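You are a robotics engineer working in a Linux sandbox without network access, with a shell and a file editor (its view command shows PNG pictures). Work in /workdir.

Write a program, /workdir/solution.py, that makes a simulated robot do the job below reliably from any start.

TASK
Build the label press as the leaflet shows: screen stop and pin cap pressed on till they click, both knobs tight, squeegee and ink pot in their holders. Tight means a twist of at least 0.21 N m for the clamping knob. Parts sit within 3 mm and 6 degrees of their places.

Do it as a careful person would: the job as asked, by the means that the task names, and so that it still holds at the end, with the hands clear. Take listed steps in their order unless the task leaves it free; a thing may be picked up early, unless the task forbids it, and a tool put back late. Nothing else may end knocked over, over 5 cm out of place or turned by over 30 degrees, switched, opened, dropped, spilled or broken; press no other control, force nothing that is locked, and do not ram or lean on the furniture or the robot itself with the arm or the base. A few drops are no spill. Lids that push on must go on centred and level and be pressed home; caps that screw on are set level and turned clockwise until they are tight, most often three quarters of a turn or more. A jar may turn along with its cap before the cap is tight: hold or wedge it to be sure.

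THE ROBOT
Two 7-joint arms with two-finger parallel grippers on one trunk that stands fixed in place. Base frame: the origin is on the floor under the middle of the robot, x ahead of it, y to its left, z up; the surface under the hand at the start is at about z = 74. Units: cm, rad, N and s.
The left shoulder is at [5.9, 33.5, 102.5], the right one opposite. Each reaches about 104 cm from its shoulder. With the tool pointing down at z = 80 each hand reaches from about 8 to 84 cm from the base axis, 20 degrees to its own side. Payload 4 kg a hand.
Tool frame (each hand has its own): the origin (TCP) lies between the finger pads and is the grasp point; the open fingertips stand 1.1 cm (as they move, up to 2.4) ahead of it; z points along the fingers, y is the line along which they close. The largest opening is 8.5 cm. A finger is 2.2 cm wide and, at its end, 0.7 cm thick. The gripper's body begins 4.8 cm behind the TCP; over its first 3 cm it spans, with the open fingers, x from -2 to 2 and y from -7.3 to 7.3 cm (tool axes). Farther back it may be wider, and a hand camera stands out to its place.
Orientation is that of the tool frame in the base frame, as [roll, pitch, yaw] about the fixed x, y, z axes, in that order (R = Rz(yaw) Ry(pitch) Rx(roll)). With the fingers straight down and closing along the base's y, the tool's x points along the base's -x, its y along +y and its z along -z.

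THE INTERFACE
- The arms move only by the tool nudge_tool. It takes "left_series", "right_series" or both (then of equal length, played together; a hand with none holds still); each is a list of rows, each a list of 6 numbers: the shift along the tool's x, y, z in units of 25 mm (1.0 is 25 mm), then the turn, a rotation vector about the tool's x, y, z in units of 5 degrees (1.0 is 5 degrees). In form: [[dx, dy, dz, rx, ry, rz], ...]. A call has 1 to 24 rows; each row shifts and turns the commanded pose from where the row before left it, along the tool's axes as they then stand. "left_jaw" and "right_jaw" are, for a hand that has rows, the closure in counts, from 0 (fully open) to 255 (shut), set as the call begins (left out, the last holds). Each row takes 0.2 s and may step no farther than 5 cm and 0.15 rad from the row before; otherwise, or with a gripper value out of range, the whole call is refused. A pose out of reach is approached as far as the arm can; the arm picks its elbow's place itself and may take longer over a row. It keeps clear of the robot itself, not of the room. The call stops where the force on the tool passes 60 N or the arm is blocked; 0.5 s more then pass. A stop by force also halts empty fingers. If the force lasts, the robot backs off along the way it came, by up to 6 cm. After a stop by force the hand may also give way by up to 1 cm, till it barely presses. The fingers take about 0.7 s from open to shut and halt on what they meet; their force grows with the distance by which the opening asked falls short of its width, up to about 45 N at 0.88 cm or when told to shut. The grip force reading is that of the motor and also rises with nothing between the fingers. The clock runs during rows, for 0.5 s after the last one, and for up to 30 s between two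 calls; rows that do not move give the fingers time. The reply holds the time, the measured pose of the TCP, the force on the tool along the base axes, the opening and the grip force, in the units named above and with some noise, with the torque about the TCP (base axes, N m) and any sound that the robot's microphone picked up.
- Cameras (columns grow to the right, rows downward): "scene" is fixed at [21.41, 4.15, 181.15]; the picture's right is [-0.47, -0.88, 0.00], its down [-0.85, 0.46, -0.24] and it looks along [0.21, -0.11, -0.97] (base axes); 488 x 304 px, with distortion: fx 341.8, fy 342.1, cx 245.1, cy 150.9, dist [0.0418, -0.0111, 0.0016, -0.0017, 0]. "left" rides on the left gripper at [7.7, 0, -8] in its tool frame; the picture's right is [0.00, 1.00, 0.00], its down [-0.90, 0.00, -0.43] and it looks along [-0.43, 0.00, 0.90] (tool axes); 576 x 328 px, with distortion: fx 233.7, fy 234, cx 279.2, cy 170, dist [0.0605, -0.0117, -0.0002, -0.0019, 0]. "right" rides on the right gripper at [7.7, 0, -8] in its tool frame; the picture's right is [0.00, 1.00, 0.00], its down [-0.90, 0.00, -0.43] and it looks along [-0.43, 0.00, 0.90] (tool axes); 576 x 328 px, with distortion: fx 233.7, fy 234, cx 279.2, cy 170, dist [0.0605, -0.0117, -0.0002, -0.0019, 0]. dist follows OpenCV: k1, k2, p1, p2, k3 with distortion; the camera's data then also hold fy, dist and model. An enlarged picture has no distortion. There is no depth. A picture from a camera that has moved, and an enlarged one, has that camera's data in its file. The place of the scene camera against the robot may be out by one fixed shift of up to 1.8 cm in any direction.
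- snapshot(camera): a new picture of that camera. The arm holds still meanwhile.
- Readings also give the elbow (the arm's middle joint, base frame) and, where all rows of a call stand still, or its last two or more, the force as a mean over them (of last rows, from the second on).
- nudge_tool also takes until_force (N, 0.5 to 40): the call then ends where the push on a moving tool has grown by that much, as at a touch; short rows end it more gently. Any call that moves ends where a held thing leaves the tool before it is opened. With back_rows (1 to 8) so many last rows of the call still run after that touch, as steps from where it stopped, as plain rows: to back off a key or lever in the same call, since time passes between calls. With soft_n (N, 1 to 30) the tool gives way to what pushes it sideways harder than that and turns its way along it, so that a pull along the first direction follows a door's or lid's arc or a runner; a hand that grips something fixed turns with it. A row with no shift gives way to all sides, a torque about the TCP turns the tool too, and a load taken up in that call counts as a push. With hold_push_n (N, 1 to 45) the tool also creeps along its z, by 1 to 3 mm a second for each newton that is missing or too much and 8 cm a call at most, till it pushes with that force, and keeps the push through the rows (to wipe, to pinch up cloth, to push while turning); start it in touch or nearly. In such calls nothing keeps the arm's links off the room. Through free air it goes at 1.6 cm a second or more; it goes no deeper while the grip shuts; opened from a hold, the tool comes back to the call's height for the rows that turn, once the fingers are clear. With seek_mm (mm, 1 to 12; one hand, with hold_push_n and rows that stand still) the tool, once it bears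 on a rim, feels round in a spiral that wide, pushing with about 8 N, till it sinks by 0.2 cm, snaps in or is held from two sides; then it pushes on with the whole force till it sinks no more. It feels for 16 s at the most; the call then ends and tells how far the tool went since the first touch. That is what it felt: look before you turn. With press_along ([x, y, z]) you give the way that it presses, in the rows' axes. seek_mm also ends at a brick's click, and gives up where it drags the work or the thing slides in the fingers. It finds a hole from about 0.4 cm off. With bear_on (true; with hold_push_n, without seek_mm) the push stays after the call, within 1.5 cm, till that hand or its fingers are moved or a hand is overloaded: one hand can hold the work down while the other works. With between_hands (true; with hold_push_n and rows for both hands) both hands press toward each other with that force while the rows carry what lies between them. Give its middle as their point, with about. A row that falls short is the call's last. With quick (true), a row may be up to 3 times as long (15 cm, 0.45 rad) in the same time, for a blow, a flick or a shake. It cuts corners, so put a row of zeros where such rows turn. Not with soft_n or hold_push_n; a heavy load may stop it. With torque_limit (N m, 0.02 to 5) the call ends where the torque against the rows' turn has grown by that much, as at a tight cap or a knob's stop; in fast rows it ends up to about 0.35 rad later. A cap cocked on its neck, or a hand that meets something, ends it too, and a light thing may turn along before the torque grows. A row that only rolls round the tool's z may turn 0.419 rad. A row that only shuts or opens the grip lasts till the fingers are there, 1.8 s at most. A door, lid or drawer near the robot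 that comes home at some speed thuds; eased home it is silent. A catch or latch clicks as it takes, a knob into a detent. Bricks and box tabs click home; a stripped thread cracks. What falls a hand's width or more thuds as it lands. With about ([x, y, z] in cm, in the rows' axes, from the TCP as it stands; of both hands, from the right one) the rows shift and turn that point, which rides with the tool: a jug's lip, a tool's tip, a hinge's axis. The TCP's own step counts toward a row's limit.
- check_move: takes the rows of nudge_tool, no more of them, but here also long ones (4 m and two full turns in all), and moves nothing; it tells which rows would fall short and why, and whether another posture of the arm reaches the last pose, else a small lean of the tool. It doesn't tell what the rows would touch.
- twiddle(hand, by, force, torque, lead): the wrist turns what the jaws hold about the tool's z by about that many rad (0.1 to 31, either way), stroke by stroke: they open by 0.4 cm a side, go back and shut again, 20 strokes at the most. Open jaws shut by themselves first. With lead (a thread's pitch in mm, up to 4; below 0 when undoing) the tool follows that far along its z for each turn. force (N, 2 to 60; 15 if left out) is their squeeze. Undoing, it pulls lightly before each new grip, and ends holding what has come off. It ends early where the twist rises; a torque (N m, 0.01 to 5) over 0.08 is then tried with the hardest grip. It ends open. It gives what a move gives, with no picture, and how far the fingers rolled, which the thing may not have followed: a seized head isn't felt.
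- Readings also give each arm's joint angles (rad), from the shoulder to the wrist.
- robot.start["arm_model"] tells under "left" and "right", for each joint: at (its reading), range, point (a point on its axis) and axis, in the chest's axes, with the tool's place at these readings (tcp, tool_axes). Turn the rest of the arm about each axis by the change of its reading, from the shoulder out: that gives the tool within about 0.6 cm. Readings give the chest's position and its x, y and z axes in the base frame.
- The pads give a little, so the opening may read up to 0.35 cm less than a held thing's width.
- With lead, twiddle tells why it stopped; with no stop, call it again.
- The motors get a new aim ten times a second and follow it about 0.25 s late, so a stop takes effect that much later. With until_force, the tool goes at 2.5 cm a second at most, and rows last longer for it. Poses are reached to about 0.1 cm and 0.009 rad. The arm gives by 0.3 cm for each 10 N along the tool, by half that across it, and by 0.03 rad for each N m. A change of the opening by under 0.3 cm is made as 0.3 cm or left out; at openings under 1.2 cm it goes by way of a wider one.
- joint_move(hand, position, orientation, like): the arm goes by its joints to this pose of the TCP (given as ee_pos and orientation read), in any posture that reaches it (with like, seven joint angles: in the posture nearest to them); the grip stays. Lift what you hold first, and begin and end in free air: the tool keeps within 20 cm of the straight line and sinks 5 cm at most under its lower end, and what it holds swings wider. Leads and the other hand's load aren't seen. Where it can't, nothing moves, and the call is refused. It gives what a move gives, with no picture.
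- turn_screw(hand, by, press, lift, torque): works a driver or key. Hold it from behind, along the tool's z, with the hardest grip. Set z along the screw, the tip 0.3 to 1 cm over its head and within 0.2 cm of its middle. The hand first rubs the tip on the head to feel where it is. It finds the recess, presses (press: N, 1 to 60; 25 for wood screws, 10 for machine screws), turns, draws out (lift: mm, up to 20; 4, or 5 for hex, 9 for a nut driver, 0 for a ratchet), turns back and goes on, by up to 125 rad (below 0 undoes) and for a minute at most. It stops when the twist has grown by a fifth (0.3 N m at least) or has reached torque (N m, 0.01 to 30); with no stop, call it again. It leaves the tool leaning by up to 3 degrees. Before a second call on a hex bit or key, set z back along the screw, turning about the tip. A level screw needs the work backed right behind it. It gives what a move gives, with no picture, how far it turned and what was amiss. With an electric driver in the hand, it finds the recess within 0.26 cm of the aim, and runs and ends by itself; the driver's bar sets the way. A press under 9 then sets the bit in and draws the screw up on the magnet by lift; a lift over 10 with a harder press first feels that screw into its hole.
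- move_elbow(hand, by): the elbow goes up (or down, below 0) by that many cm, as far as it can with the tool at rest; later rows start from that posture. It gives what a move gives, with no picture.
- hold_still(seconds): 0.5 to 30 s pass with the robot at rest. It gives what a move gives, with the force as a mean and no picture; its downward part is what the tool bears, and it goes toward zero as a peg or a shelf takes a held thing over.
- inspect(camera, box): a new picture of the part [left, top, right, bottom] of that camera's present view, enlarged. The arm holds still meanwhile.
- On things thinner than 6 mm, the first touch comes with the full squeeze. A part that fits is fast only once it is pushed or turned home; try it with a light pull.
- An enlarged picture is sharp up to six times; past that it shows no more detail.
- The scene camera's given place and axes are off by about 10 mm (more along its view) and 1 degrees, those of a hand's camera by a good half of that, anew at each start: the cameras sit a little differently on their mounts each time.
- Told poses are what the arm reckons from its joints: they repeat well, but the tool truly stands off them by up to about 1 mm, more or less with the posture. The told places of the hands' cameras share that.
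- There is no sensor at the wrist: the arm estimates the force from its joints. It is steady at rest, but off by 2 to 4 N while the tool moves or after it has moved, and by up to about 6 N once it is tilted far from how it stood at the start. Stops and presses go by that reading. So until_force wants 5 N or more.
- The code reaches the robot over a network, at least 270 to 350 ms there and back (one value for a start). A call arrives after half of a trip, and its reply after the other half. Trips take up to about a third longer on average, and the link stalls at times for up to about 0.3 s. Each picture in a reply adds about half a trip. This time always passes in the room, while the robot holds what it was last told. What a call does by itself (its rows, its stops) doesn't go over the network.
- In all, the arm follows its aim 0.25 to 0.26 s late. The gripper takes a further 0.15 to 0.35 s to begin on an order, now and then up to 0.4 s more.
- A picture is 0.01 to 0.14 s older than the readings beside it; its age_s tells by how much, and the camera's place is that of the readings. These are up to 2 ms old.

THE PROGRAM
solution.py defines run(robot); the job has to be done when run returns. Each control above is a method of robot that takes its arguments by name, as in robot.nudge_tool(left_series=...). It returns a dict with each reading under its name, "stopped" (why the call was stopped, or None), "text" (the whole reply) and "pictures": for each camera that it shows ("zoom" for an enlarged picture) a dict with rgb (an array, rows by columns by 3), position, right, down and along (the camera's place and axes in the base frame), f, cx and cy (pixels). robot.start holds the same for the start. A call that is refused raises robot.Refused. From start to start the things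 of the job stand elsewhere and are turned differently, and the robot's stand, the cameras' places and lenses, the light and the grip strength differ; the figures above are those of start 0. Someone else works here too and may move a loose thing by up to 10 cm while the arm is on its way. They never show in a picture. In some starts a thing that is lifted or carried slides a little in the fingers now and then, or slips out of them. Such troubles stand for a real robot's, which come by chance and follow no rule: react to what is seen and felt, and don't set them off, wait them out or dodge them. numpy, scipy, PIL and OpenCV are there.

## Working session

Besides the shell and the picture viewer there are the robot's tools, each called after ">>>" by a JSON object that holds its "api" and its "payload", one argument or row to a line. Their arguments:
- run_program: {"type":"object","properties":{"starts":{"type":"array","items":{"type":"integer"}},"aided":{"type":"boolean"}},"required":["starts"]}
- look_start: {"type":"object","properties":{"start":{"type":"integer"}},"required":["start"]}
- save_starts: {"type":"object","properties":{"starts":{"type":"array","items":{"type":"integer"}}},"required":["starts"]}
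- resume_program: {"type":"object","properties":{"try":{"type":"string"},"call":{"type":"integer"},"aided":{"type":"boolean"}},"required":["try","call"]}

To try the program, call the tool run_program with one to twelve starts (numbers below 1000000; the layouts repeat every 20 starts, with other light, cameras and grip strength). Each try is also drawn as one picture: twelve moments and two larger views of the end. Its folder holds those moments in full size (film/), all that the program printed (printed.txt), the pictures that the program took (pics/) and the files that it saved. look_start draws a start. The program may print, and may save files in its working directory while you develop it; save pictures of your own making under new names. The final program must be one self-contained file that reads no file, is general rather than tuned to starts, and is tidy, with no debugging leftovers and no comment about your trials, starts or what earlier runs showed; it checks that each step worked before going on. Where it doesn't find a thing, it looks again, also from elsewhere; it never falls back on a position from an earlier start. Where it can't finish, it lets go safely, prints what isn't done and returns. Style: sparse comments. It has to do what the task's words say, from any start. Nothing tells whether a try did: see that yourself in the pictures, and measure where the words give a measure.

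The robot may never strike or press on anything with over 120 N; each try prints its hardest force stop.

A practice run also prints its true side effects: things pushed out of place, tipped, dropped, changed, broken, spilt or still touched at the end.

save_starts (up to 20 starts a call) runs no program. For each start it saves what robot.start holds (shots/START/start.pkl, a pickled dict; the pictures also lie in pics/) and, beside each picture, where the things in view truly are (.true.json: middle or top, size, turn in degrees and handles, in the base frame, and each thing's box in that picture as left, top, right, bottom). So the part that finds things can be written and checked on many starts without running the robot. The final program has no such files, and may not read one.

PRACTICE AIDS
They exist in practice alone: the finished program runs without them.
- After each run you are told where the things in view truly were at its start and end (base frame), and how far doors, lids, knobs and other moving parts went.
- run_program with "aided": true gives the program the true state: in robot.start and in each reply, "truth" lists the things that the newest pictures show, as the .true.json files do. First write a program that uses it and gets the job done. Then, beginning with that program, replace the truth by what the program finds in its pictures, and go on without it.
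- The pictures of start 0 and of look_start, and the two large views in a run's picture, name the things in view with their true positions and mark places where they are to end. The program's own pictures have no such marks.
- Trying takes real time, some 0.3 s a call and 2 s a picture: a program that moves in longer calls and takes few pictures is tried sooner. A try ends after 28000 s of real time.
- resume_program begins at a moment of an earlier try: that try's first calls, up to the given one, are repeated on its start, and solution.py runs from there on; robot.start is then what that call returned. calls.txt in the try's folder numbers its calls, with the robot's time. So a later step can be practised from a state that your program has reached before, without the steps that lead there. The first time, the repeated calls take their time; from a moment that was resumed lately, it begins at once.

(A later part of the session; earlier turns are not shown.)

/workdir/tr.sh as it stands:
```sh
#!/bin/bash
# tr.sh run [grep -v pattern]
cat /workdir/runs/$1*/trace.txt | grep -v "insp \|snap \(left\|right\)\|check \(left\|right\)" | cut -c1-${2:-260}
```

```bash
cd /workdir; cat src/c_hunt.py
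```

```text
# ---------------------------------------------------------------- finding things

# Against the table's colour: the ends of a line in (red - blue, green - purple), its width, the range of brightness.
PAINTS = {
    "table": ((-0.03, 0), (0.03, 0), 0.045, -1.0, 0.4),
    "wood": ((0.14, 0), (0.27, 0.01), 0.04, -0.8, 0.3),
    "white": ((-0.24, -0.035), (-0.4, -0.06), 0.045, -0.1, 1.2),
    "metal": ((-0.17, -0.025), (-0.43, -0.07), 0.045, -0.9, 1.5),
    "steel": ((-0.2, -0.03), (0.1, 0.01), 0.045, -1.8, -0.4),
    "black": ((-0.1, -0.02), (-0.42, -0.07), 0.06, -3.0, -0.5),
    "brass": ((0.2, 0.03), (0.7, 0.2), 0.1, -1.5, 0.6),
    "orange": ((0.55, -0.06), (1.6, 0.2), 0.1, -2.0, 0.5),
    "red": ((0.4, -0.3), (1.0, -0.56), 0.11, -2.0, 0.5),
    "pink": ((-0.25, -0.17), (0.0, -0.6), 0.07, -1.0, 0.9),
    "blue": ((-0.85, -0.15), (-1.6, -0.08), 0.11, -2.0, 0.4),
    "green": ((-0.46, 0.42), (-0.58, 0.68), 0.1, -1.5, 0.4),
    "teal": ((-0.51, 0.04), (-0.7, 0.24), 0.055, -2.5, 0.3),
}
BURNT = 247


def tones(rgb, tint=None):
    """Brightness and colour. With a tint, burnt-out channels are taken to be as that tint would have them."""
    rgb = cv2.GaussianBlur(rgb.astype(np.float32), (0, 0), 0.6)
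    r, g, b = np.log(rgb + 6).transpose(2, 0, 1)
    if tint is not None:
        r = np.maximum(r, (b + tint[0]) * (rgb[..., 0] > BURNT))
        g = np.maximum(g, (b + tint[0] / 2 + tint[1]) * (rgb[..., 1] > BURNT))
    return (r + g + b) / 3, np.dstack([r - b, g - (r + b) / 2])


def suiting(paint, light, colour):
    a, b, width, dark, bright = PAINTS[paint]
    way = np.subtract(b, a)
    off = colour - a - np.clip((colour - a) @ way / (way @ way), 0, 1)[..., None] * way
    return np.float32(np.exp(-0.5 * ((off * off).sum(2) / width ** 2 + (light - np.clip(light, dark, bright)) ** 2 / 0.15 ** 2)))


def table_tint(views):
    """The table's colour in this camera: the warmest one that fills much of the pictures."""
    tint = np.vstack([tones(cv2.blur(v.rgb, (3, 3)))[1][v.valid] for v in views])
    counts, rb, g = np.histogram2d(*tint.T, [np.arange(-0.2, 1.1, 0.02), np.arange(-0.2, 0.35, 0.02)])
    counts = cv2.GaussianBlur(counts, (0, 0), 1.2)
    i, j = np.nonzero((counts == cv2.dilate(counts, np.ones((5, 5)))) & (counts > 0.15 * counts.max()))
    return np.array([rb[i[-1]], g[j[-1]]]) + 0.01


class Canvas:
    """A coarse picture, and how well each pixel suits each paint. Pixels of known things count for nothing."""

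    def __init__(self, view, point, density, known=(), top=None):
        self.full, self.view, tint = view, view.coarse(point, density), view.tint
        light, colour = tones(self.view.rgb, tint)
        plain = (np.linalg.norm(colour - tint, axis=2) < 0.09) & (self.view.rgb[..., 2] < BURNT)
        if plain.mean() > 0.06:
            tint, level = np.median(colour[plain], 0), np.median(light[plain])
        else:
            level = np.median(light) + 0.4
        burnt = self.view.rgb > BURNT
        glare = burnt[..., 0] & (self.view.rgb[..., 2] > 226) & (self.view.rgb[..., 1] > 235) | burnt[..., 1] & (light > level + 0.35)
        table = suiting("table", light - level, colour - tint) * ~glare
        light, colour = tones(self.view.rgb)
        self.suits = {paint: suiting(paint, light - level, colour - tint) * ~glare * (1 - table * burnt[..., 0]) for paint in PAINTS}
        self.suits["table"], self.suits["white"][glare], self.suits["metal"][glare] = table, 1, 1
        self.suits["steel"] = np.maximum.reduce([0.7 * self.suits["steel"], self.suits["metal"], 0.47 * table])
        self.ground = np.maximum(self.suits["table"], self.suits["teal"])
        self.free = self.view.valid.copy()
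        if top is not None:
            self.free &= beyond(top, self.view.on_level(np.dstack(np.mgrid[:self.view.h, :self.view.w][::-1]), TABLE)) < -0.5
        for shape, T in [*view.screens, *known]:
            self.cover(shape, T)

    def draw(self, shape, T, corner=(0, 0), size=None):
        """A mask for each paint of the shape. Steel mirrors the table, save on top."""
        labels = np.zeros(size or self.free.shape, np.uint8)
        paints = [None, *shape.paints, None]
        for _, P, paint in sorted(shape.solids, key=lambda solid: -norm(apply(T, solid[1].mean(0)) - self.view.eye)):
            P = apply(T, P)
            for P, paint in [(P, paint)] + [(P[P[:, 2] > P[:, 2].max() - 0.25], "metal")] * (paint == "steel"):
                uv = np.clip(self.view.pixels(P) - corner, -4000, 4000)
                cv2.fillConvexPoly(labels, cv2.convexHull(np.int32(uv * 8)), paints.index(paint, 1), shift=3)
        return {paint: labels == k for k, paint in enumerate(paints) if k}

    def outline(self, shape, T):
        return np.any(list(self.draw(shape, T).values()), 0)

    def shows(self, shape, T, others):
        """The pixels at which no other body stands before this one."""
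        v, u = np.nonzero(self.outline(shape, T))
        rays = self.view.on_level(np.c_[u, v], self.view.eye[2] - 100) - self.view.eye
        eye, rays = apply(inv(T), self.view.eye), rays @ T[:3, :3]
        depth = np.ones(len(u))
        for planes, _, _ in shape.solids:
            b = rays @ planes[:, :3].T
            t = -(planes[:, :3] @ eye + planes[:, 3]) / np.where(np.abs(b) < 1e-9, 1e-9, b)
            enter, leave = np.where(b < 0, t, 0).max(1), np.where(b < 0, 1, t).min(1)
            depth = np.where(enter < leave, np.minimum(depth, enter), depth)
        mask = np.zeros(self.free.shape, bool)
        mask[v, u] = (depth < 1) & self.view.open_to(apply(T, eye + rays * depth[:, None] - 0.15 * unit(rays)), others)
        return mask

    def cover(self, shape, T, margin=1):
        if apply(inv(self.view.T) @ T, shape.corners)[:, 2].max() > 1:
            self.free &= cv2.dilate(np.uint8(self.outline(shape, T)), np.ones((2 * margin + 1,) * 2)) == 0

    def expect(self, bodies, size):
        """Counts as ground what looks like the known body at its place, and what spreads far wider than size."""
        known, window = self.suits["table"], (round(3.5 * size) | 1,) * 2
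        for shape, T in bodies:
            for paint, mask in self.draw(shape, T).items():
                mask = cv2.dilate(np.uint8(mask), np.ones((5, 5))) > 0
                self.free &= ~mask | bool(paint)
                known = np.maximum(known, mask * self.suits.get(paint, 0))
        self.ground = known
        for paint, suits in self.suits.items():
            self.suits[paint] = suits * (1 - known) * np.clip(2 - 3 * cv2.blur(suits * (1 - known), window), 0, 1)

    def gain(self, paint):
        ground = self.suits["table"] if paint == "teal" else self.ground
        return np.float32((self.suits[paint] - (1 - self.suits[paint]) * (0.3 + 0.7 * ground)) * self.free)

    def scale(self, point):
        return self.view.f / apply(inv(self.view.T), point)[2]

    def judge(self, shape, T):
        """How well the colours agree where the shape shows, that area in square cm, and its share of the whole."""
        masks = self.draw(shape, T)
        shown = sum((m & self.free).sum() for m in masks.values()) + 1e-6
        whole = sum(m.sum() for m in masks.values()) / max(self.view.inside(self.view.pixels(apply(T, shape.P))).mean(), 0.01)
        gain = sum(self.gain(paint)[m].sum() for paint, m in masks.items() if paint)
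        return gain / shown, shown / self.scale(apply(T, shape.mid)) ** 2, shown / (whole + 1e-6)

    def guesses(self, kind, rest, level, uv, reach):
        """The poses of this rest, with their middles within reach pixels of uv, that suit the colours best."""
        shape, view = kind.shape, self.view
        height = level + apply(rest, shape.mid)[2]
        spot = view.on_level(uv, height)
        half = int(shape.radius * self.scale(spot) * 1.3) + 2
        corner = np.int32(uv) - half
        pad = half + reach
        gains = {paint: np.pad(self.gain(paint), pad)[corner[1] + half:, corner[0] + half:][:2 * pad + 1, :2 * pad + 1]
                 for paint in kind.shape.paints}
        period, found = kind.period(rest), []
        for yaw in np.linspace(0, period, math.ceil(period / np.clip(1.0 / shape.radius, 0.07, 0.3)), endpoint=False):
            T = frame([*spot[:2], level], rot(Z * yaw)) @ rest
            masks = self.draw(shape, T, corner, (2 * half + 1,) * 2)
            score = sum(cv2.matchTemplate(gains[paint], np.float32(masks[paint]), cv2.TM_CCORR) for paint in kind.shape.paints)
            v, u = np.unravel_index(score.argmax(), score.shape)
            there = view.on_level(np.add(uv, (u - reach, v - reach)), height)
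            found.append((score[v, u] / self.scale(spot) ** 2, shifted(T, there - spot)))
        scores = [score for score, _ in found]
        peaks = [f for k, f in enumerate(found) if scores[k] >= max(scores[k - 1], scores[(k + 1) % len(found)])]
        return sorted(peaks, key=lambda f: -f[0])[:4]

    def identify(self, kinds, blob, level, upset=(), others=()):
        """The thing that explains most of this blob, or None."""
        v, u = np.nonzero(blob & self.free)
        if len(u) < 12:
            return None
        uv, reach = ((u.min() + u.max()) // 2, (v.min() + v.max()) // 2), int(max(np.ptp(u), np.ptp(v)) // 2 + 6)
        scale = self.scale(self.view.on_level(uv, level))
        near = (cv2.dilate(np.uint8(blob), np.ones((11, 11))) > 0) & self.free
        area = {paint: suits[near].sum() / scale ** 2 for paint, suits in self.suits.items()}
        guesses = [(score, T, kind, rest)
                   for kind in kinds if all(area[p] > 0.3 for p in set(kind.shape.paints) - {"brass", "black", "wood", "pink", "white"})
                   for rest in (kind.all_rests if kind in upset else kind.rests)
                   for score, T in self.guesses(kind, rest, level, uv, reach)]
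        guesses.sort(key=lambda g: -g[0])
        best, merit = None, 0.0
        for score, T, kind, rest in guesses[:16]:
            if score < max(0.5 * guesses[0][0], 0.6):
                break
            step, prior = np.clip(0.35 / kind.shape.radius, 0.025, 0.12), FLAT if np.allclose(rest, kind.rests[0]) else LYING
            for start in (T, snap(kind.shape, T, self.full, 0.6, turns=(-step, 0, step), density=8, others=others, level=True)):
                fit = refine(kind.shape, start, [self.full], prior, others=others)
                colour, shown, share = self.judge(kind.shape, fit.T)
                worth = shown * colour + 3 * math.sqrt(min(shown, 20)) * (fit.support - 0.3)
                worth *= 0.87 if kind is CRADLE or prior is LYING else 1
                note("cand", kind.name, apply(fit.T, kind.shape.mid), worth, colour, fit.support, share) if __name__ != "<run_path>" else None  #dev
                if colour > max(0.15, 0.6 - fit.support) and fit.support > 0.15 and share > max(0.45, 1 - 1.2 * fit.support) and worth > merit:
                    best, merit = Thing(kind, fit.T), worth
                    best.quality, best.doubtful = colour + fit.support, kind in upset
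        return best

    def blobs(self, level, least=1.2):
        """Patches that nothing known accounts for."""
        strange = cv2.morphologyEx(np.uint8((self.ground < 0.15) & self.free), cv2.MORPH_OPEN, np.ones((3, 3)))
        count, labels, stats, middles = cv2.connectedComponentsWithStats(cv2.morphologyEx(strange, cv2.MORPH_CLOSE, np.ones((3, 3))))
        return [labels == k for k in np.argsort(-stats[:, cv2.CC_STAT_AREA])
                if k and stats[k, cv2.CC_STAT_AREA] > least * self.scale(self.view.on_level(middles[k], level)) ** 2]

    def footprint(self, blob, level):
        """Points round the blob at this level."""
        return self.view.on_level(cv2.convexHull(cv2.findNonZero(np.uint8(blob)))[:, 0], level)


class Hunt:
    """Pictures of one place from several sides, searched for a thing that may lie in any way."""

    def __init__(self, kind, views, point, bodies, level):
        self.kind, self.shape, self.views, self.bodies, self.level = kind, kind.shape, views, bodies, level
        self.canvases = [Canvas(view, point, np.clip(20 / self.shape.radius, 4, 8)) for view in views]
        for canvas in self.canvases:
            canvas.expect(bodies, 2 * self.shape.radius * canvas.scale(point))

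    def fill(self, point, reach, pitch):
        """Cuts the space round the point into cells: which of them each view shows, and how they suit the paints."""
        self.pitch, self.low = pitch, np.array([*(point[:2] - reach), self.level - pitch])
        counts = np.ceil(np.array([2 * reach, 2 * reach, min(13, point[2] + reach - self.level)]) / pitch).astype(int)
        P = self.low + pitch * np.moveaxis(np.indices(counts), 0, -1)
        self.seen = [c.view.open_to(P.reshape(-1, 3), self.bodies).reshape(counts) for c in self.canvases]
        gains = [np.max([c.gain(paint) for paint in self.kind.shape.paints], 0)[c.view.cells(c.view.pixels(P))] for c in self.canvases]
        self.gains = np.where(np.any(self.seen, 0), (np.array(gains) * self.seen).mean(0), -0.3)
        self.gains[..., 0] = -1

    def cells(self, P):
        return tuple(np.moveaxis(np.clip((P - self.low) / self.pitch + 0.5, 0, np.array(self.gains.shape) - 1).astype(int), -1, 0))

    def places(self, point, reach):
        """Where the views agree on the thing's colours, likeliest first."""
        self.fill(point, reach, 0.6)
        votes = ndimage.gaussian_filter(np.maximum(self.gains, -0.2), 1.0, mode="constant")
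        peaks = np.argwhere((votes == ndimage.maximum_filter(votes, 9)) & (votes > 0.15))
        note("places", *[((self.low + 0.6 * p).round(1), round(votes[tuple(p)], 2)) for p in peaks[np.argsort(-votes[tuple(peaks.T)])][:5]])  #dev
        return self.low + self.pitch * peaks[np.argsort(-votes[tuple(peaks.T)])]

    def rate(self, R, mids, inner, k):
        """How the colours and edges agree with these turns of the shape about these middles."""
        shape = self.shape
        colour = self.gains[self.cells(mids[:, None] + (inner - shape.mid) @ R.transpose(0, 2, 1))].mean(1)
        P = mids[:, None] + (shape.P[k] - shape.mid) @ R.transpose(0, 2, 1)
        ahead, cells = P + 0.01 * shape.tangent[k] @ R.transpose(0, 2, 1), self.cells(P)
        got, total = 0, 3
        for canvas, seen in zip(self.canvases, self.seen):
            view = canvas.view
            d = unit((view.eye - P) @ R)
            a, b = (d * shape.n1[k]).sum(2), (d * shape.n2[k]).sum(2)
            weight = shape.weight[k] * np.where(shape.sharp[k], np.maximum(a, b) > 0.08, (a > 0) != (b > 0))
            uv = view.pixels(P)
            along = view.pixels(ahead) - uv
            way = np.round(np.arctan2(along[..., 1], along[..., 0]) * 8 / math.pi + 4).astype(int) % 8
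            got = got + (weight * np.where(seen[cells], view.edges[(way, *view.cells(uv))], 0.2)).sum(1)
            total = total + weight.sum(1)
        return colour + 1.5 * got / total

    def thing(self, point):
        """The thing near this point, from many random poses that are each improved step by step; or None."""
        shape, chance = self.shape, np.random.default_rng(1)
        self.fill(point, 2 * shape.radius + 1, max(0.16, shape.radius / 14))
        areas = np.array([ConvexHull(P).area for _, P, _ in shape.solids])
        solids = [shape.solids[i][1] for i in chance.choice(len(areas), 70, p=areas / areas.sum())]
        inner = np.array([chance.dirichlet(np.ones(2)) @ P[chance.choice(len(P), 2, False)] for P in solids])
        k = chance.permutation(len(shape.P))[:260]
        rests = np.array(self.kind.all_rests)[:, :3, :3]
        R = np.r_[Rotation.random(1500, chance).as_matrix(),
                  Rotation.from_rotvec(chance.uniform(0, 2 * math.pi, (1500, 1)) * Z).as_matrix() @ rests[np.arange(1500) % len(rests)]]
        odds = np.maximum(self.gains, 0).ravel() ** 3 + 1e-9
        mids = self.low + self.pitch * np.transpose(np.unravel_index(chance.choice(odds.size, len(R), p=odds / odds.sum()), self.gains.shape))
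        scores = self.rate(R, mids, inner, k)
        for keep, size in zip((80, 70, 60, 50, 40, 30, 24, 20, 16, 14), np.geomspace(0.3, 0.04, 10)):
            best = np.argsort(-scores)[:keep]
            steps = chance.normal(0, size, (keep, 2000 // keep, 6)) * (np.arange(2000 // keep) > 0)[:, None]
            R = (Rotation.from_rotvec(steps[..., 3:].reshape(-1, 3)).as_matrix().reshape(keep, -1, 3, 3) @ R[best, None]).reshape(-1, 3, 3)
            mids = (mids[best, None] + steps[..., :3] * (0.6 + 0.3 * shape.radius)).reshape(-1, 3)
            scores = self.rate(R, mids, inner, k).reshape(keep, -1)
            best = np.arange(keep) * scores.shape[1] + scores.argmax(1)
            R, mids, scores = R[best], mids[best], scores.max(1)
        fits = [refine(shape, frame(mid - turn @ shape.mid, turn), self.views, ADRIFT, (0.2, 0.2, 0.15, 0.12, 0.1, 0.08, 0.08, 0.06, 0.06), self.bodies)
                for turn, mid in zip(R, mids)]
        colours = [np.mean([canvas.judge(shape, fit.T)[0] for canvas in self.canvases]) for fit in fits]
        fit, colour = max(zip(fits, colours), key=lambda pair: 2 * pair[0].support + pair[1])
        note("hunt", self.kind.name, apply(fit.T, shape.mid).round(2), fit.T[2, :3].round(2), round(fit.support, 2), round(colour, 2))  #dev
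        return Thing(self.kind, fit.T) if fit.support > 0.2 and fit.support + 0.5 * colour > 0.5 else None


def find_base(view, kind=BASE):
    below = view.on_level((view.w / 2, view.h / 2), TABLE)
    canvas = Canvas(view, below, 3)
    teal = cv2.morphologyEx(np.uint8((canvas.suits["teal"] > 0.3) & canvas.free), cv2.MORPH_OPEN, np.ones((5, 5)))
    count, _, stats, middles = cv2.connectedComponentsWithStats(teal)
    if count < 2:
        return None
    uv = np.int32(middles[1 + stats[1:, cv2.CC_STAT_AREA].argmax()])
    fits = []
    for score, T in canvas.guesses(kind, shifted(np.eye(4), -kind.shape.mid * (1, 1, 0)), TABLE, uv, 24):
        if score > 150:
            T = snap(kind.shape, T, view, 2, np.arange(-1.5, 2, 0.75), np.radians([-3, -1.5, 0, 1.5, 3]))
            fits.append(refine(kind.shape, T, [view], np.array([1, 1, 1, 0.02, 0.02, 0.05]), np.geomspace(0.4, 0.1, 9)))
    return max(fits, key=lambda fit: fit.support, default=None)


GRID = np.dstack(np.mgrid[0:131, -110:91, 74:75][..., 0]).astype(float)


def survey_map(views):
    """For each cell of GRID: 1 where bare table was seen, -1 where only other things, else 0."""
    cells = np.zeros(GRID.shape[:2], np.float32)
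    for view in views:
        canvas = Canvas(view, view.on_level((view.w / 2, view.h / 2), TABLE), 9)
        bare = cv2.morphologyEx(np.uint8(canvas.suits["table"] > 0.4), cv2.MORPH_OPEN, np.ones((5, 5)))
        _, labels, stats, _ = cv2.connectedComponentsWithStats(bare)
        bare = (bare > 0) & (stats[labels, cv2.CC_STAT_AREA] > 0.15 * stats[1:, cv2.CC_STAT_AREA].max(initial=0))
        uv = canvas.view.pixels(GRID)
        at = canvas.view.cells(uv)
        seen = canvas.view.inside(uv) & canvas.free[at]
        cells[seen & (cells == 0)] = -1
        cells[seen & bare[at]] = 1
    return cells


def find_leaflet(cells, views):
    """The leaflet stands where a long strip without table has table before it and at both ends."""
    best, T = 0.45, None
    for yaw in np.radians(np.arange(-140, -39, 2)):
        x, y = np.moveaxis(np.dstack(np.mgrid[-27:28, -27:28]) @ rot(Z * yaw)[:2, :2], 2, 0)
        board = (abs(x) < 20) & (y > 0.3) & (y < 7)
        front, ends = (abs(x) < 21) & (y < -0.3) & (y > -4), (abs(x) > 22) & (abs(x) < 25.5) & (y > -1) & (y < 5)
        mask = front / front.sum() + ends / ends.sum() - 2 * board / board.sum()
        score = cv2.filter2D(cells, -1, np.float32(mask / 4), borderType=cv2.BORDER_CONSTANT)
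        if score.max() > best:
            best, T = score.max(), frame(GRID[np.unravel_index(score.argmax(), score.shape)], rot(Z * yaw))
    return None if T is None else refine(LEAFLET.shape, T, views, np.array([1, 1, 0.02, 0.002, 0.002, 0.03]), (1, 0.8, 0.6, 0.4, 0.3)).T


def mouth_seen(T, view):
    """Whether the end of the cap that faces the camera is the one with the hole; None if neither end shows."""
    eye = apply(inv(T), view.eye)
    x = 0.04 if eye[0] < 1.1 else 2.16
    spots = [apply(T, np.c_[np.full(12, x), circle(r, 12)]) for r in (0.2, 0.7)]
    if abs(unit(eye - (x, 0, 0))[0]) < 0.22 or view.open_to(np.vstack(spots)).mean() < 0.8:
        return None
    red = cv2.GaussianBlur(view.rgb[..., 0].astype(np.float32), (0, 0), 1) + 6
    middle, face = (np.median(red[view.cells(view.pixels(P))]) for P in spots)
    note("mouth", x, round(middle / face, 2), round(unit(eye - (x, 0, 0))[0], 2))  #dev
    return middle < 0.8 * face


def mouth_first(T, view):
    """The cap's pose, turned end for end if the picture says so."""
    seen = mouth_seen(T, view)
    if seen is None or seen == (apply(inv(T), view.eye)[0] < 1.1):
        return T
    return T @ END_FOR_END
```

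```bash
cd /workdir; ./tr.sh 021_start112 200 | grep -n "found\|plan\|relay\|met some\|no grasp\|relook\|hint\|gone" | head -70; echo ------; ./tr.sh 021_start113 200 | grep -n "found\|plan\|relay\|met some\|no grasp\|relook\|hint\|gone\|no longer" | head -70
```

```text
44:found pin in its cradle [51.34 13.27 75.62] -91 [ 0. -0. 1.] 1.07
45:found ink pot [33.89 21.71 75.83] -1 [ 0. -0. 1.] 1.28
46:found hinge block [52.02 1.53 77.55] 35 [-0. 0. 1.] 1.3
47:found platen post [44.57 11.58 75.82] 64 [0. 0. 1.] 1.33
48: # REFUSED joint_move it found no way there; nothing moved
51:found platen [48.95 28.89 74.85] 17 [0. 0. 1.] 1.56
52:found squeegee [33.53 31.75 74.75] 13 [1. 0. 0.] 0.6
53:found stand [34.88 1.93 74.8 ] 0 [ 0. -0. 1.] 1.35
54:found screen stop [33.28 38.8 74.8 ] -79 [ 1. -0. -0.] 1.27
55:found knob [ 27.43 -21.03 75. ] 63 [0. 0. 1.] 0.98
60:found press head [ 53.86 -48.14 75.52] 120 [0. 0. 1.] 1.13
62:found pin cap [ 50.65 -35.03 74.85] -105 [ 0. -0. 1.] 1.1
63:found knob [ 56.49 -36.97 75. ] 1 [ 0. -0. 1.] 1.1
68:found screen [ 31.68 -60.82 74.54] -159 [0. 0. 1.] 1.64
69:found hinge block [ 30. -35.01 77.55] 107 [0. 0. 1.] 1.23
72:hint [ 33.9 -60.8 74.9]
75:hint [25.8 36.2 74.9]
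79:found clamp bar [23.09 36.24 74.4 ] -2 [ 0. -0. 1.] 1.45
81:plan screen stop [40 22] [72 72] [1.43 inf]
86:relook screen stop [-0.24 -0.1 -0. 0. -0. -0.01] 0.58 0.72
90:PRINT the fingers met something on their way to the screen stop
92:plan screen stop [40 22] [72 72] [1.43 inf]
94:relook screen stop [ 0.01 -0.03 -0. 0. -0. 0. ] 0.57 0.72
98:PRINT the fingers met something on their way to the screen stop
100:plan screen stop [40 22] [72 72] [1.69 inf]
103:relook screen stop [ 0.39 0.21 0. 0. 0. -0. ] 0.53 0.78
107:PRINT the fingers met something on their way to the screen stop
109:plan screen stop [40 22] [72 72] [1.69 inf]
111:relook screen stop [-0.01 -0.02 0. 0. 0. -0. ] 0.6 0.8
115:PRINT the fingers met something on their way to the screen stop
117:plan screen stop [40 22] [72 72] [2.93 inf]
119:relook screen stop [-0.43 -0.16 -0. 0. -0. 0. ] 0.59 0.73
123:PRINT the fingers met something on their way to the screen stop
125:plan screen stop [40 22] [72 72] [2.93 inf]
127:relook screen stop [ 0.04 0.02 -0. 0. -0. 0. ] 0.59 0.74
131:PRINT the fingers met something on their way to the screen stop
133:plan screen stop [40 22] [72 72] [3.19 inf]
135:relook screen stop [ 0.4 0.15 -0. 0. 0. -0. ] 0.55 0.76
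165:plan platen post [64 64] [58 52] [0. 0.]
167:relook platen post [ 0.1 0.24 0. 0. -0. 0.02] 0.27 0.57
194:plan platen [62 40] [68 68] [0. 0.59]
196:relook platen [ 0.18 -0.16 0. -0. -0. -0. ] 0.38 0.94
222:plan hinge block [114 114] [60 96] [0.35 0. ]
226:relook hinge block [ 0.11 0.09 -0. -0. -0. 0.01] 0.65 0.84
251:plan hinge block [ 70 114] [136 96] [0.37 0.28]
253:relook hinge block [-0.03 -0.11 0. 0. -0. 0.01] 0.67 0.85
279:plan press head [ 0 42] [27 39] [inf 0.]
282:relook press head [ 0.12 0.13 0. -0. 0. -0. ] 0.57 0.82
327:plan hinge pin [120 64] [0 0] [inf inf]
328:PRINT no grasp suits the hinge pin
330:plan hinge pin [120 64] [0 0] [inf inf]
331:PRINT no grasp suits the hinge pin
333:plan hinge pin [120 64] [0 0] [inf inf]
334:PRINT no grasp suits the hinge pin
336:plan hinge pin [120 64] [0 0] [inf inf]
337:PRINT no grasp suits the hinge pin
339:plan hinge pin [120 64] [0 0] [inf inf]
340:PRINT no grasp suits the hinge pin
342:plan hinge pin [120 64] [0 0] [inf inf]
343:PRINT no grasp suits the hinge pin
345:plan hinge pin [120 64] [0 0] [inf inf]
346:PRINT no grasp suits the hinge pin
347:PRINT Stopping: no grasp suits the hinge pin
366: plan = self.fetch(seat.kind, [shifted(goal, -way * backs[0] + Z * 3), *(shifted(goal, -way * back) for back in backs)],
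369: plan=_fetch(self,kind,way,finishers)
371: plan = planner.plan(way, finishers)
372: File "solution.py", line 1484, in plan
373: raise Trouble(f"no grasp suits the {self.kind.name}")
374:<run_path>.Trouble: no grasp suits the hinge pin
------
41:found platen [52.94 4.25 74.92] 104 [-0. 0. 1.] 1.81
42:found pin in its cradle [61.46 8.31 75.7 ] -90 [ 0. -0. 1.] 1.22
43:found hinge block [ 68.14 -17.47 77.62] 24 [ 0. -0. 1.] 1.14
44:found platen post [37.78 14.7 75.89] -6 [-0. -0. 1.] 1.33
45:found screen stop [44.48 15.2 74.87] 115 [ 1. -0. -0.] 1.13
48:found squeegee [48.97 27.7 74.82] 123 [ 1. 0. -0.] 1.16
49:found clamp bar [36.15 -3.34 74.48] -4 [ 0. -0. 1.] 1.31
50:found ink pot [36.34 3.14 75.9 ] -1 [ 0. -0. 1.] 1.38
51:found stand [45.15 -3.05 74.88] 0 [-0. -0. 1.] 1.16
56:found hinge block [ 65.82 -33.59 77.62] 97 [ 0. -0. 1.] 1.18
58:found pin cap [ 58.32 -36.34 74.92] -68 [ 0. -0. 1.] 1.05
59:found knob [ 49.45 -46.41 75.07] 32 [0. 0. 1.] 0.84
62:found press head [ 70.52 -57.7 75.59] -46 [ 0. -0. 1.] 1.24
65:found screen [ 43.3 -67.56 74.61] 146 [-0. 0. 1.] 1.35
66:found knob [ 46.61 -38.12 75.07] 55 [-0. 0. 1.] 0.83
69:hint [ 45.2 -63.8 74.9]
72:hint [ 42. -83.1 74.9]
75:plan screen stop [34 30] [72 72] [inf inf]
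76:relay 1.78 [50.7 15. 74.9] [1. 0. 0.]
80:relook screen stop [ 0.04 0.09 -0. -0. -0. -0. ] 0.41 0.66
94:plan screen stop [58 52] [72 72] [2.33 1.43]
98:relook screen stop [-0.02 0.74 0. -0. 0. 0.08] 0.28 0.64
129:plan platen post [64 64] [58 58] [0. 0.]
133:relook platen post [-0.04 0.08 -0. 0. -0. 0. ] 0.5 0.76
158:plan platen [48 48] [68 48] [0. 0.]
160:relook platen [ 0.07 0.09 0. 0. -0. 0. ] 0.12 0.99
161:found press head [52.44 4.48 75.59] -167 [0. 0. 1.] 0.97
163:PRINT the platen is no longer where it lay
164:hint [52.9 4.2 74.9]
179:hint [57.7 6.7 74.9]
199:hint [ 64.7 -83.9 74.9]
202:hint [ 42.9 -83.7 74.9]
204:hint [57.9 5.4 74.9]
216:hint [57.6 6.4 74.9]
234:hint [ 66.9 -83.8 74.9]
236:hint [ 60.5 -84. 74.9]
239:hint [ 42.9 -83.7 74.9]
241:hint [ 50.3 -84. 74.9]
243:hint [57.6 7. 74.9]
418:found platen [ 37.43 -88.44 74.33] -90 [0.49 0.01 0.87] 0.0
420:plan platen [0 0] [68 48] [inf inf]
421:PRINT no grasp suits the platen
423:plan platen [0 0] [68 48] [inf inf]
424:PRINT no grasp suits the platen
426:plan platen [0 0] [68 48] [inf inf]
427:PRINT no grasp suits the platen
429:plan platen [0 0] [68 48] [inf inf]
430:PRINT no grasp suits the platen
432:plan platen [0 0] [68 48] [inf inf]
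433:PRINT no grasp suits the platen
435:plan platen [0 0] [68 48] [inf inf]
436:PRINT no grasp suits the platen
438:plan platen [0 0] [68 48] [inf inf]
439:PRINT no grasp suits the platen
440:PRINT Stopping: no grasp suits the platen
458: plan = self.fetch(seat.kind, [shifted(goal, -way * backs[0] + Z * 3), *(shifted(goal, -way * back) for back in backs)],
461: plan=_fetch(self,kind,way,finishers)
463: plan = planner.plan(way, finishers)
464: File "solution.py", line 1484, in plan
465: raise Trouble(f"no grasp suits the {self.kind.name}")
466:<run_path>.Trouble: no grasp suits the platen
```

```bash
cd /workdir; ./tr.sh 021_start112 230 | sed -n '80,145p' ; ls runs/021_start112; ls runs/021_start112/pics | head -100 | tr '\n' ' '
```

```text
CHECKPOINT 163
plan screen stop [40 22] [72 72] [1.43 inf]
 # 165 303.1 nudge l6 [35.76, 39.02, 83.55] F[0.7, 1.1, 1.1] w8.53 {'left_jaw': 0} 
 # 166 304.8 nudge l4 [35.74, 39.04, 100.94] F[0.6, 1.2, 0.0] w8.53 
 # 167 312.4 joint l0 [35.7, 39.15, 101.02] F[1.5, 1.4, 1.7] w8.53 
 # 169 314.6 nudge l5 [35.61, 39.11, 83.54] F[1.2, 0.0, 0.2] w8.53 {'left_jaw': 0} 
relook screen stop [-0.24 -0.1 -0. 0. -0. -0.01] 0.58 0.72
 # 172 317.6 nudge l3 [35.5, 39.09, 79.66] F[0.6, 0.5, 1.0] w4.32 {'left_jaw': 126} 
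 # 173 320.0 nudge l1 [35.49, 38.99, 77.45] F[0.8, 1.5, 2.1] w4.32 {'until_force': 9} stopped in row 1 (left hand): TOUCH
 # 174 321.3 nudge l2 [35.49, 38.98, 84.43] F[1.4, 1.0, 1.1] w4.32 
PRINT the fingers met something on their way to the screen stop
CHECKPOINT 174
plan screen stop [40 22] [72 72] [1.43 inf]
 # 176 323.9 nudge l2 [35.44, 38.99, 83.55] F[1.3, 1.0, 0.8] w8.53 {'left_jaw': 0} 
relook screen stop [ 0.01 -0.03 -0. 0. -0. 0. ] 0.57 0.72
 # 179 326.3 nudge l3 [35.47, 39.01, 79.68] F[1.0, 0.6, 1.4] w4.35 {'left_jaw': 126} 
 # 180 328.6 nudge l1 [35.56, 38.95, 77.38] F[1.9, 1.3, 2.1] w4.35 {'until_force': 9} stopped in row 1 (left hand): TOUCH
 # 181 329.8 nudge l2 [35.5, 38.95, 84.41] F[1.8, 0.9, 0.4] w4.35 
PRINT the fingers met something on their way to the screen stop
CHECKPOINT 181
plan screen stop [40 22] [72 72] [1.69 inf]
 # 183 336.3 nudge l24 [35.52, 38.93, 83.54] F[2.0, 0.8, 0.0] w8.53 {'left_jaw': 0} 
 # 184 338.1 move_ l0 [35.54, 38.9, 83.58] F[1.0, 1.0, 1.8] w8.53 {'by': 3.71} 
relook screen stop [ 0.39 0.21 0. 0. 0. -0. ] 0.53 0.78
 # 187 341.1 nudge l3 [36.01, 39.12, 79.69] F[0.9, 0.9, 1.0] w4.32 {'left_jaw': 126} 
 # 188 343.5 nudge l1 [35.94, 39.2, 77.09] F[1.1, 0.4, 2.1] w4.35 {'until_force': 9} stopped in row 1 (left hand): TOUCH
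 # 189 344.8 nudge l2 [35.94, 39.16, 84.09] F[0.6, 0.6, 0.0] w4.32 
PRINT the fingers met something on their way to the screen stop
CHECKPOINT 189
plan screen stop [40 22] [72 72] [1.69 inf]
 # 191 347.6 nudge l3 [35.98, 39.14, 83.6] F[1.0, 1.1, 0.8] w8.53 {'left_jaw': 0} 
relook screen stop [-0.01 -0.02 0. 0. 0. -0. ] 0.6 0.8
 # 194 350.8 nudge l3 [35.98, 39.14, 79.7] F[1.8, 0.8, 0.8] w4.32 {'left_jaw': 126} 
 # 195 353.2 nudge l1 [36.02, 39.16, 77.1] F[1.2, 0.7, 2.9] w4.32 {'until_force': 9} stopped in row 1 (left hand): TOUCH
 # 196 354.5 nudge l2 [35.96, 39.14, 84.1] F[0.8, 0.9, 0.1] w4.32 
PRINT the fingers met something on their way to the screen stop
CHECKPOINT 196
plan screen stop [40 22] [72 72] [2.93 inf]
 # 198 361.1 nudge l24 [35.88, 39.13, 83.61] F[0.5, 0.5, 0.8] w8.47 {'left_jaw': 0} 
relook screen stop [-0.43 -0.16 -0. 0. -0. 0. ] 0.59 0.73
 # 201 364.0 nudge l3 [35.47, 38.97, 79.66] F[0.6, 0.0, 0.0] w4.29 {'left_jaw': 126} 
 # 202 366.2 nudge l1 [35.46, 39.02, 77.4] F[1.1, 2.0, 2.8] w4.32 {'until_force': 9} stopped in row 1 (left hand): TOUCH
 # 203 367.5 nudge l2 [35.39, 38.92, 84.42] F[0.7, 1.1, -0.4] w4.29 
PRINT the fingers met something on their way to the screen stop
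CHECKPOINT 203
plan screen stop [40 22] [72 72] [2.93 inf]
 # 205 370.2 nudge l2 [35.48, 38.92, 83.54] F[0.8, 1.2, 0.7] w8.53 {'left_jaw': 0} 
relook screen stop [ 0.04 0.02 -0. 0. -0. 0. ] 0.59 0.74
 # 208 372.6 nudge l3 [35.48, 38.97, 79.68] F[1.4, 0.9, 0.6] w4.35 {'left_jaw': 126} 
 # 209 375.0 nudge l1 [35.53, 39.0, 77.34] F[1.1, 1.6, 2.7] w4.35 {'until_force': 9} stopped in row 1 (left hand): TOUCH
 # 210 376.3 nudge l2 [35.52, 38.92, 84.43] F[0.3, 1.2, 0.3] w4.35 
PRINT the fingers met something on their way to the screen stop
CHECKPOINT 210
plan screen stop [40 22] [72 72] [3.19 inf]
 # 212 382.8 nudge l24 [35.5, 38.97, 83.53] F[0.5, 1.1, 1.3] w8.47 {'left_jaw': 0} 
relook screen stop [ 0.4 0.15 -0. 0. 0. -0. ] 0.55 0.76
 # 215 385.9 nudge l3 [35.94, 39.09, 79.64] F[-0.3, 0.3, 1.3] w4.29 {'left_jaw': 126} 
 # 216 388.0 nudge l1 [35.97, 39.21, 76.56] F[1.4, 1.3, 0.9] w4.29 {'until_force': 9} 
 # 217 389.7 nudge l1 [35.98, 39.2, 76.64] F[0.7, -0.1, 1.6] w1.88 {'left_jaw': 255} 
 # 218 391.2 nudge l3 [35.99, 39.16, 78.7] F[1.1, -0.2, -1.5] w1.88 
 # 219 392.7 nudge l3 [35.97, 39.11, 83.71] F[1.1, 0.9, -0.7] w1.88 
regard screen stop (([ 0.02, 0.04, 0.01, -0. , -0.01, 0. ]), 0.59, 0.79) (([-0.05, 0.04, 0.11, -0. , 0.01, 0. ]), 0.51, 0.71)
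 # 222 399.6 nudge l24 [38.49, 16.89, 88.51] F[0.8, 1.0, -0.1] w1.88 
 # 223 405.3 nudge l24 [40.98, -6.19, 85.9] F[2.5, 2.9, 0.0] w1.88 
 # 224 406.4 nudge l1 [41.03, -6.22, 83.23] F[2.0, 2.5, -1.1] w1.88 
register [ 0.053 0.083 0.117 -0.001 -0.002 -0.003] 0.4 492
calls.txt
film
film.png
log.pkl
marks.pkl
pics
printed.txt
solution.py
state_0.pkl
state_163.pkl
state_174.pkl
state_181.pkl
state_189.pkl
state_196.pkl
state_203.pkl
state_210.pkl
state_240.pkl
state_267.pkl
state_294.pkl
state_323.pkl
state_350.pkl
state_389.pkl
trace.txt
000_left.json 000_left.png 000_right.json 000_right.png 000_scene.json 000_scene.png 010_left.json 010_left.png 016_left.json 016_left.png 026_right.json 026_right.png 032_right.json 032_right.png 038_right.json 038_right.png 044_right.json 044_right.png 051_zoom.json 051_zoom.png 057_zoom.json 057_zoom.png 062_zoom.json 062_zoom.png 068_zoom.json 068_zoom.png 074_zoom.json 074_zoom.png 083_zoom.json 083_zoom.png 089_zoom.json 089_zoom.png 095_zoom.json 095_zoom.png 099_zoom.json 099_zoom.png 119_zoom.json 119_zoom.png 125_zoom.json 125_zoom.png 130_left.json 130_left.png 131_zoom.json 131_zoom.png 132_zoom.json 132_zoom.png 133_zoom.json 133_zoom.png 134_zoom.json 134_zoom.png 141_left.json 141_left.png 142_zoom.json 142_zoom.png 143_zoom.json 143_zoom.png 144_zoom.json 144_zoom.png 145_zoom.json 145_zoom.png 146_zoom.json 146_zoom.png 155_right.json 155_right.png 156_zoom.json 156_zoom.png 157_zoom.json 157_zoom.png 158_zoom.json 158_zoom.png 164_right.json 164_right.png 170_right.json 170_right.png 171_zoom.json 171_zoom.png 172_zoom.json 172_zoom.png 178_right.json 178_right.png 183_right.json 183_right.png 191_left.json 191_left.png 192_zoom.json 192_zoom.png 201_zoom.json 201_zoom.png 209_zoom.json 209_zoom.png 218_zoom.json 218_zoom.png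 225_zoom.json 225_zoom.png 233_zoom.json 233_zoom.png 240_zoom.json 240_zoom.png 248_zoom.json 248_zoom.png 
```

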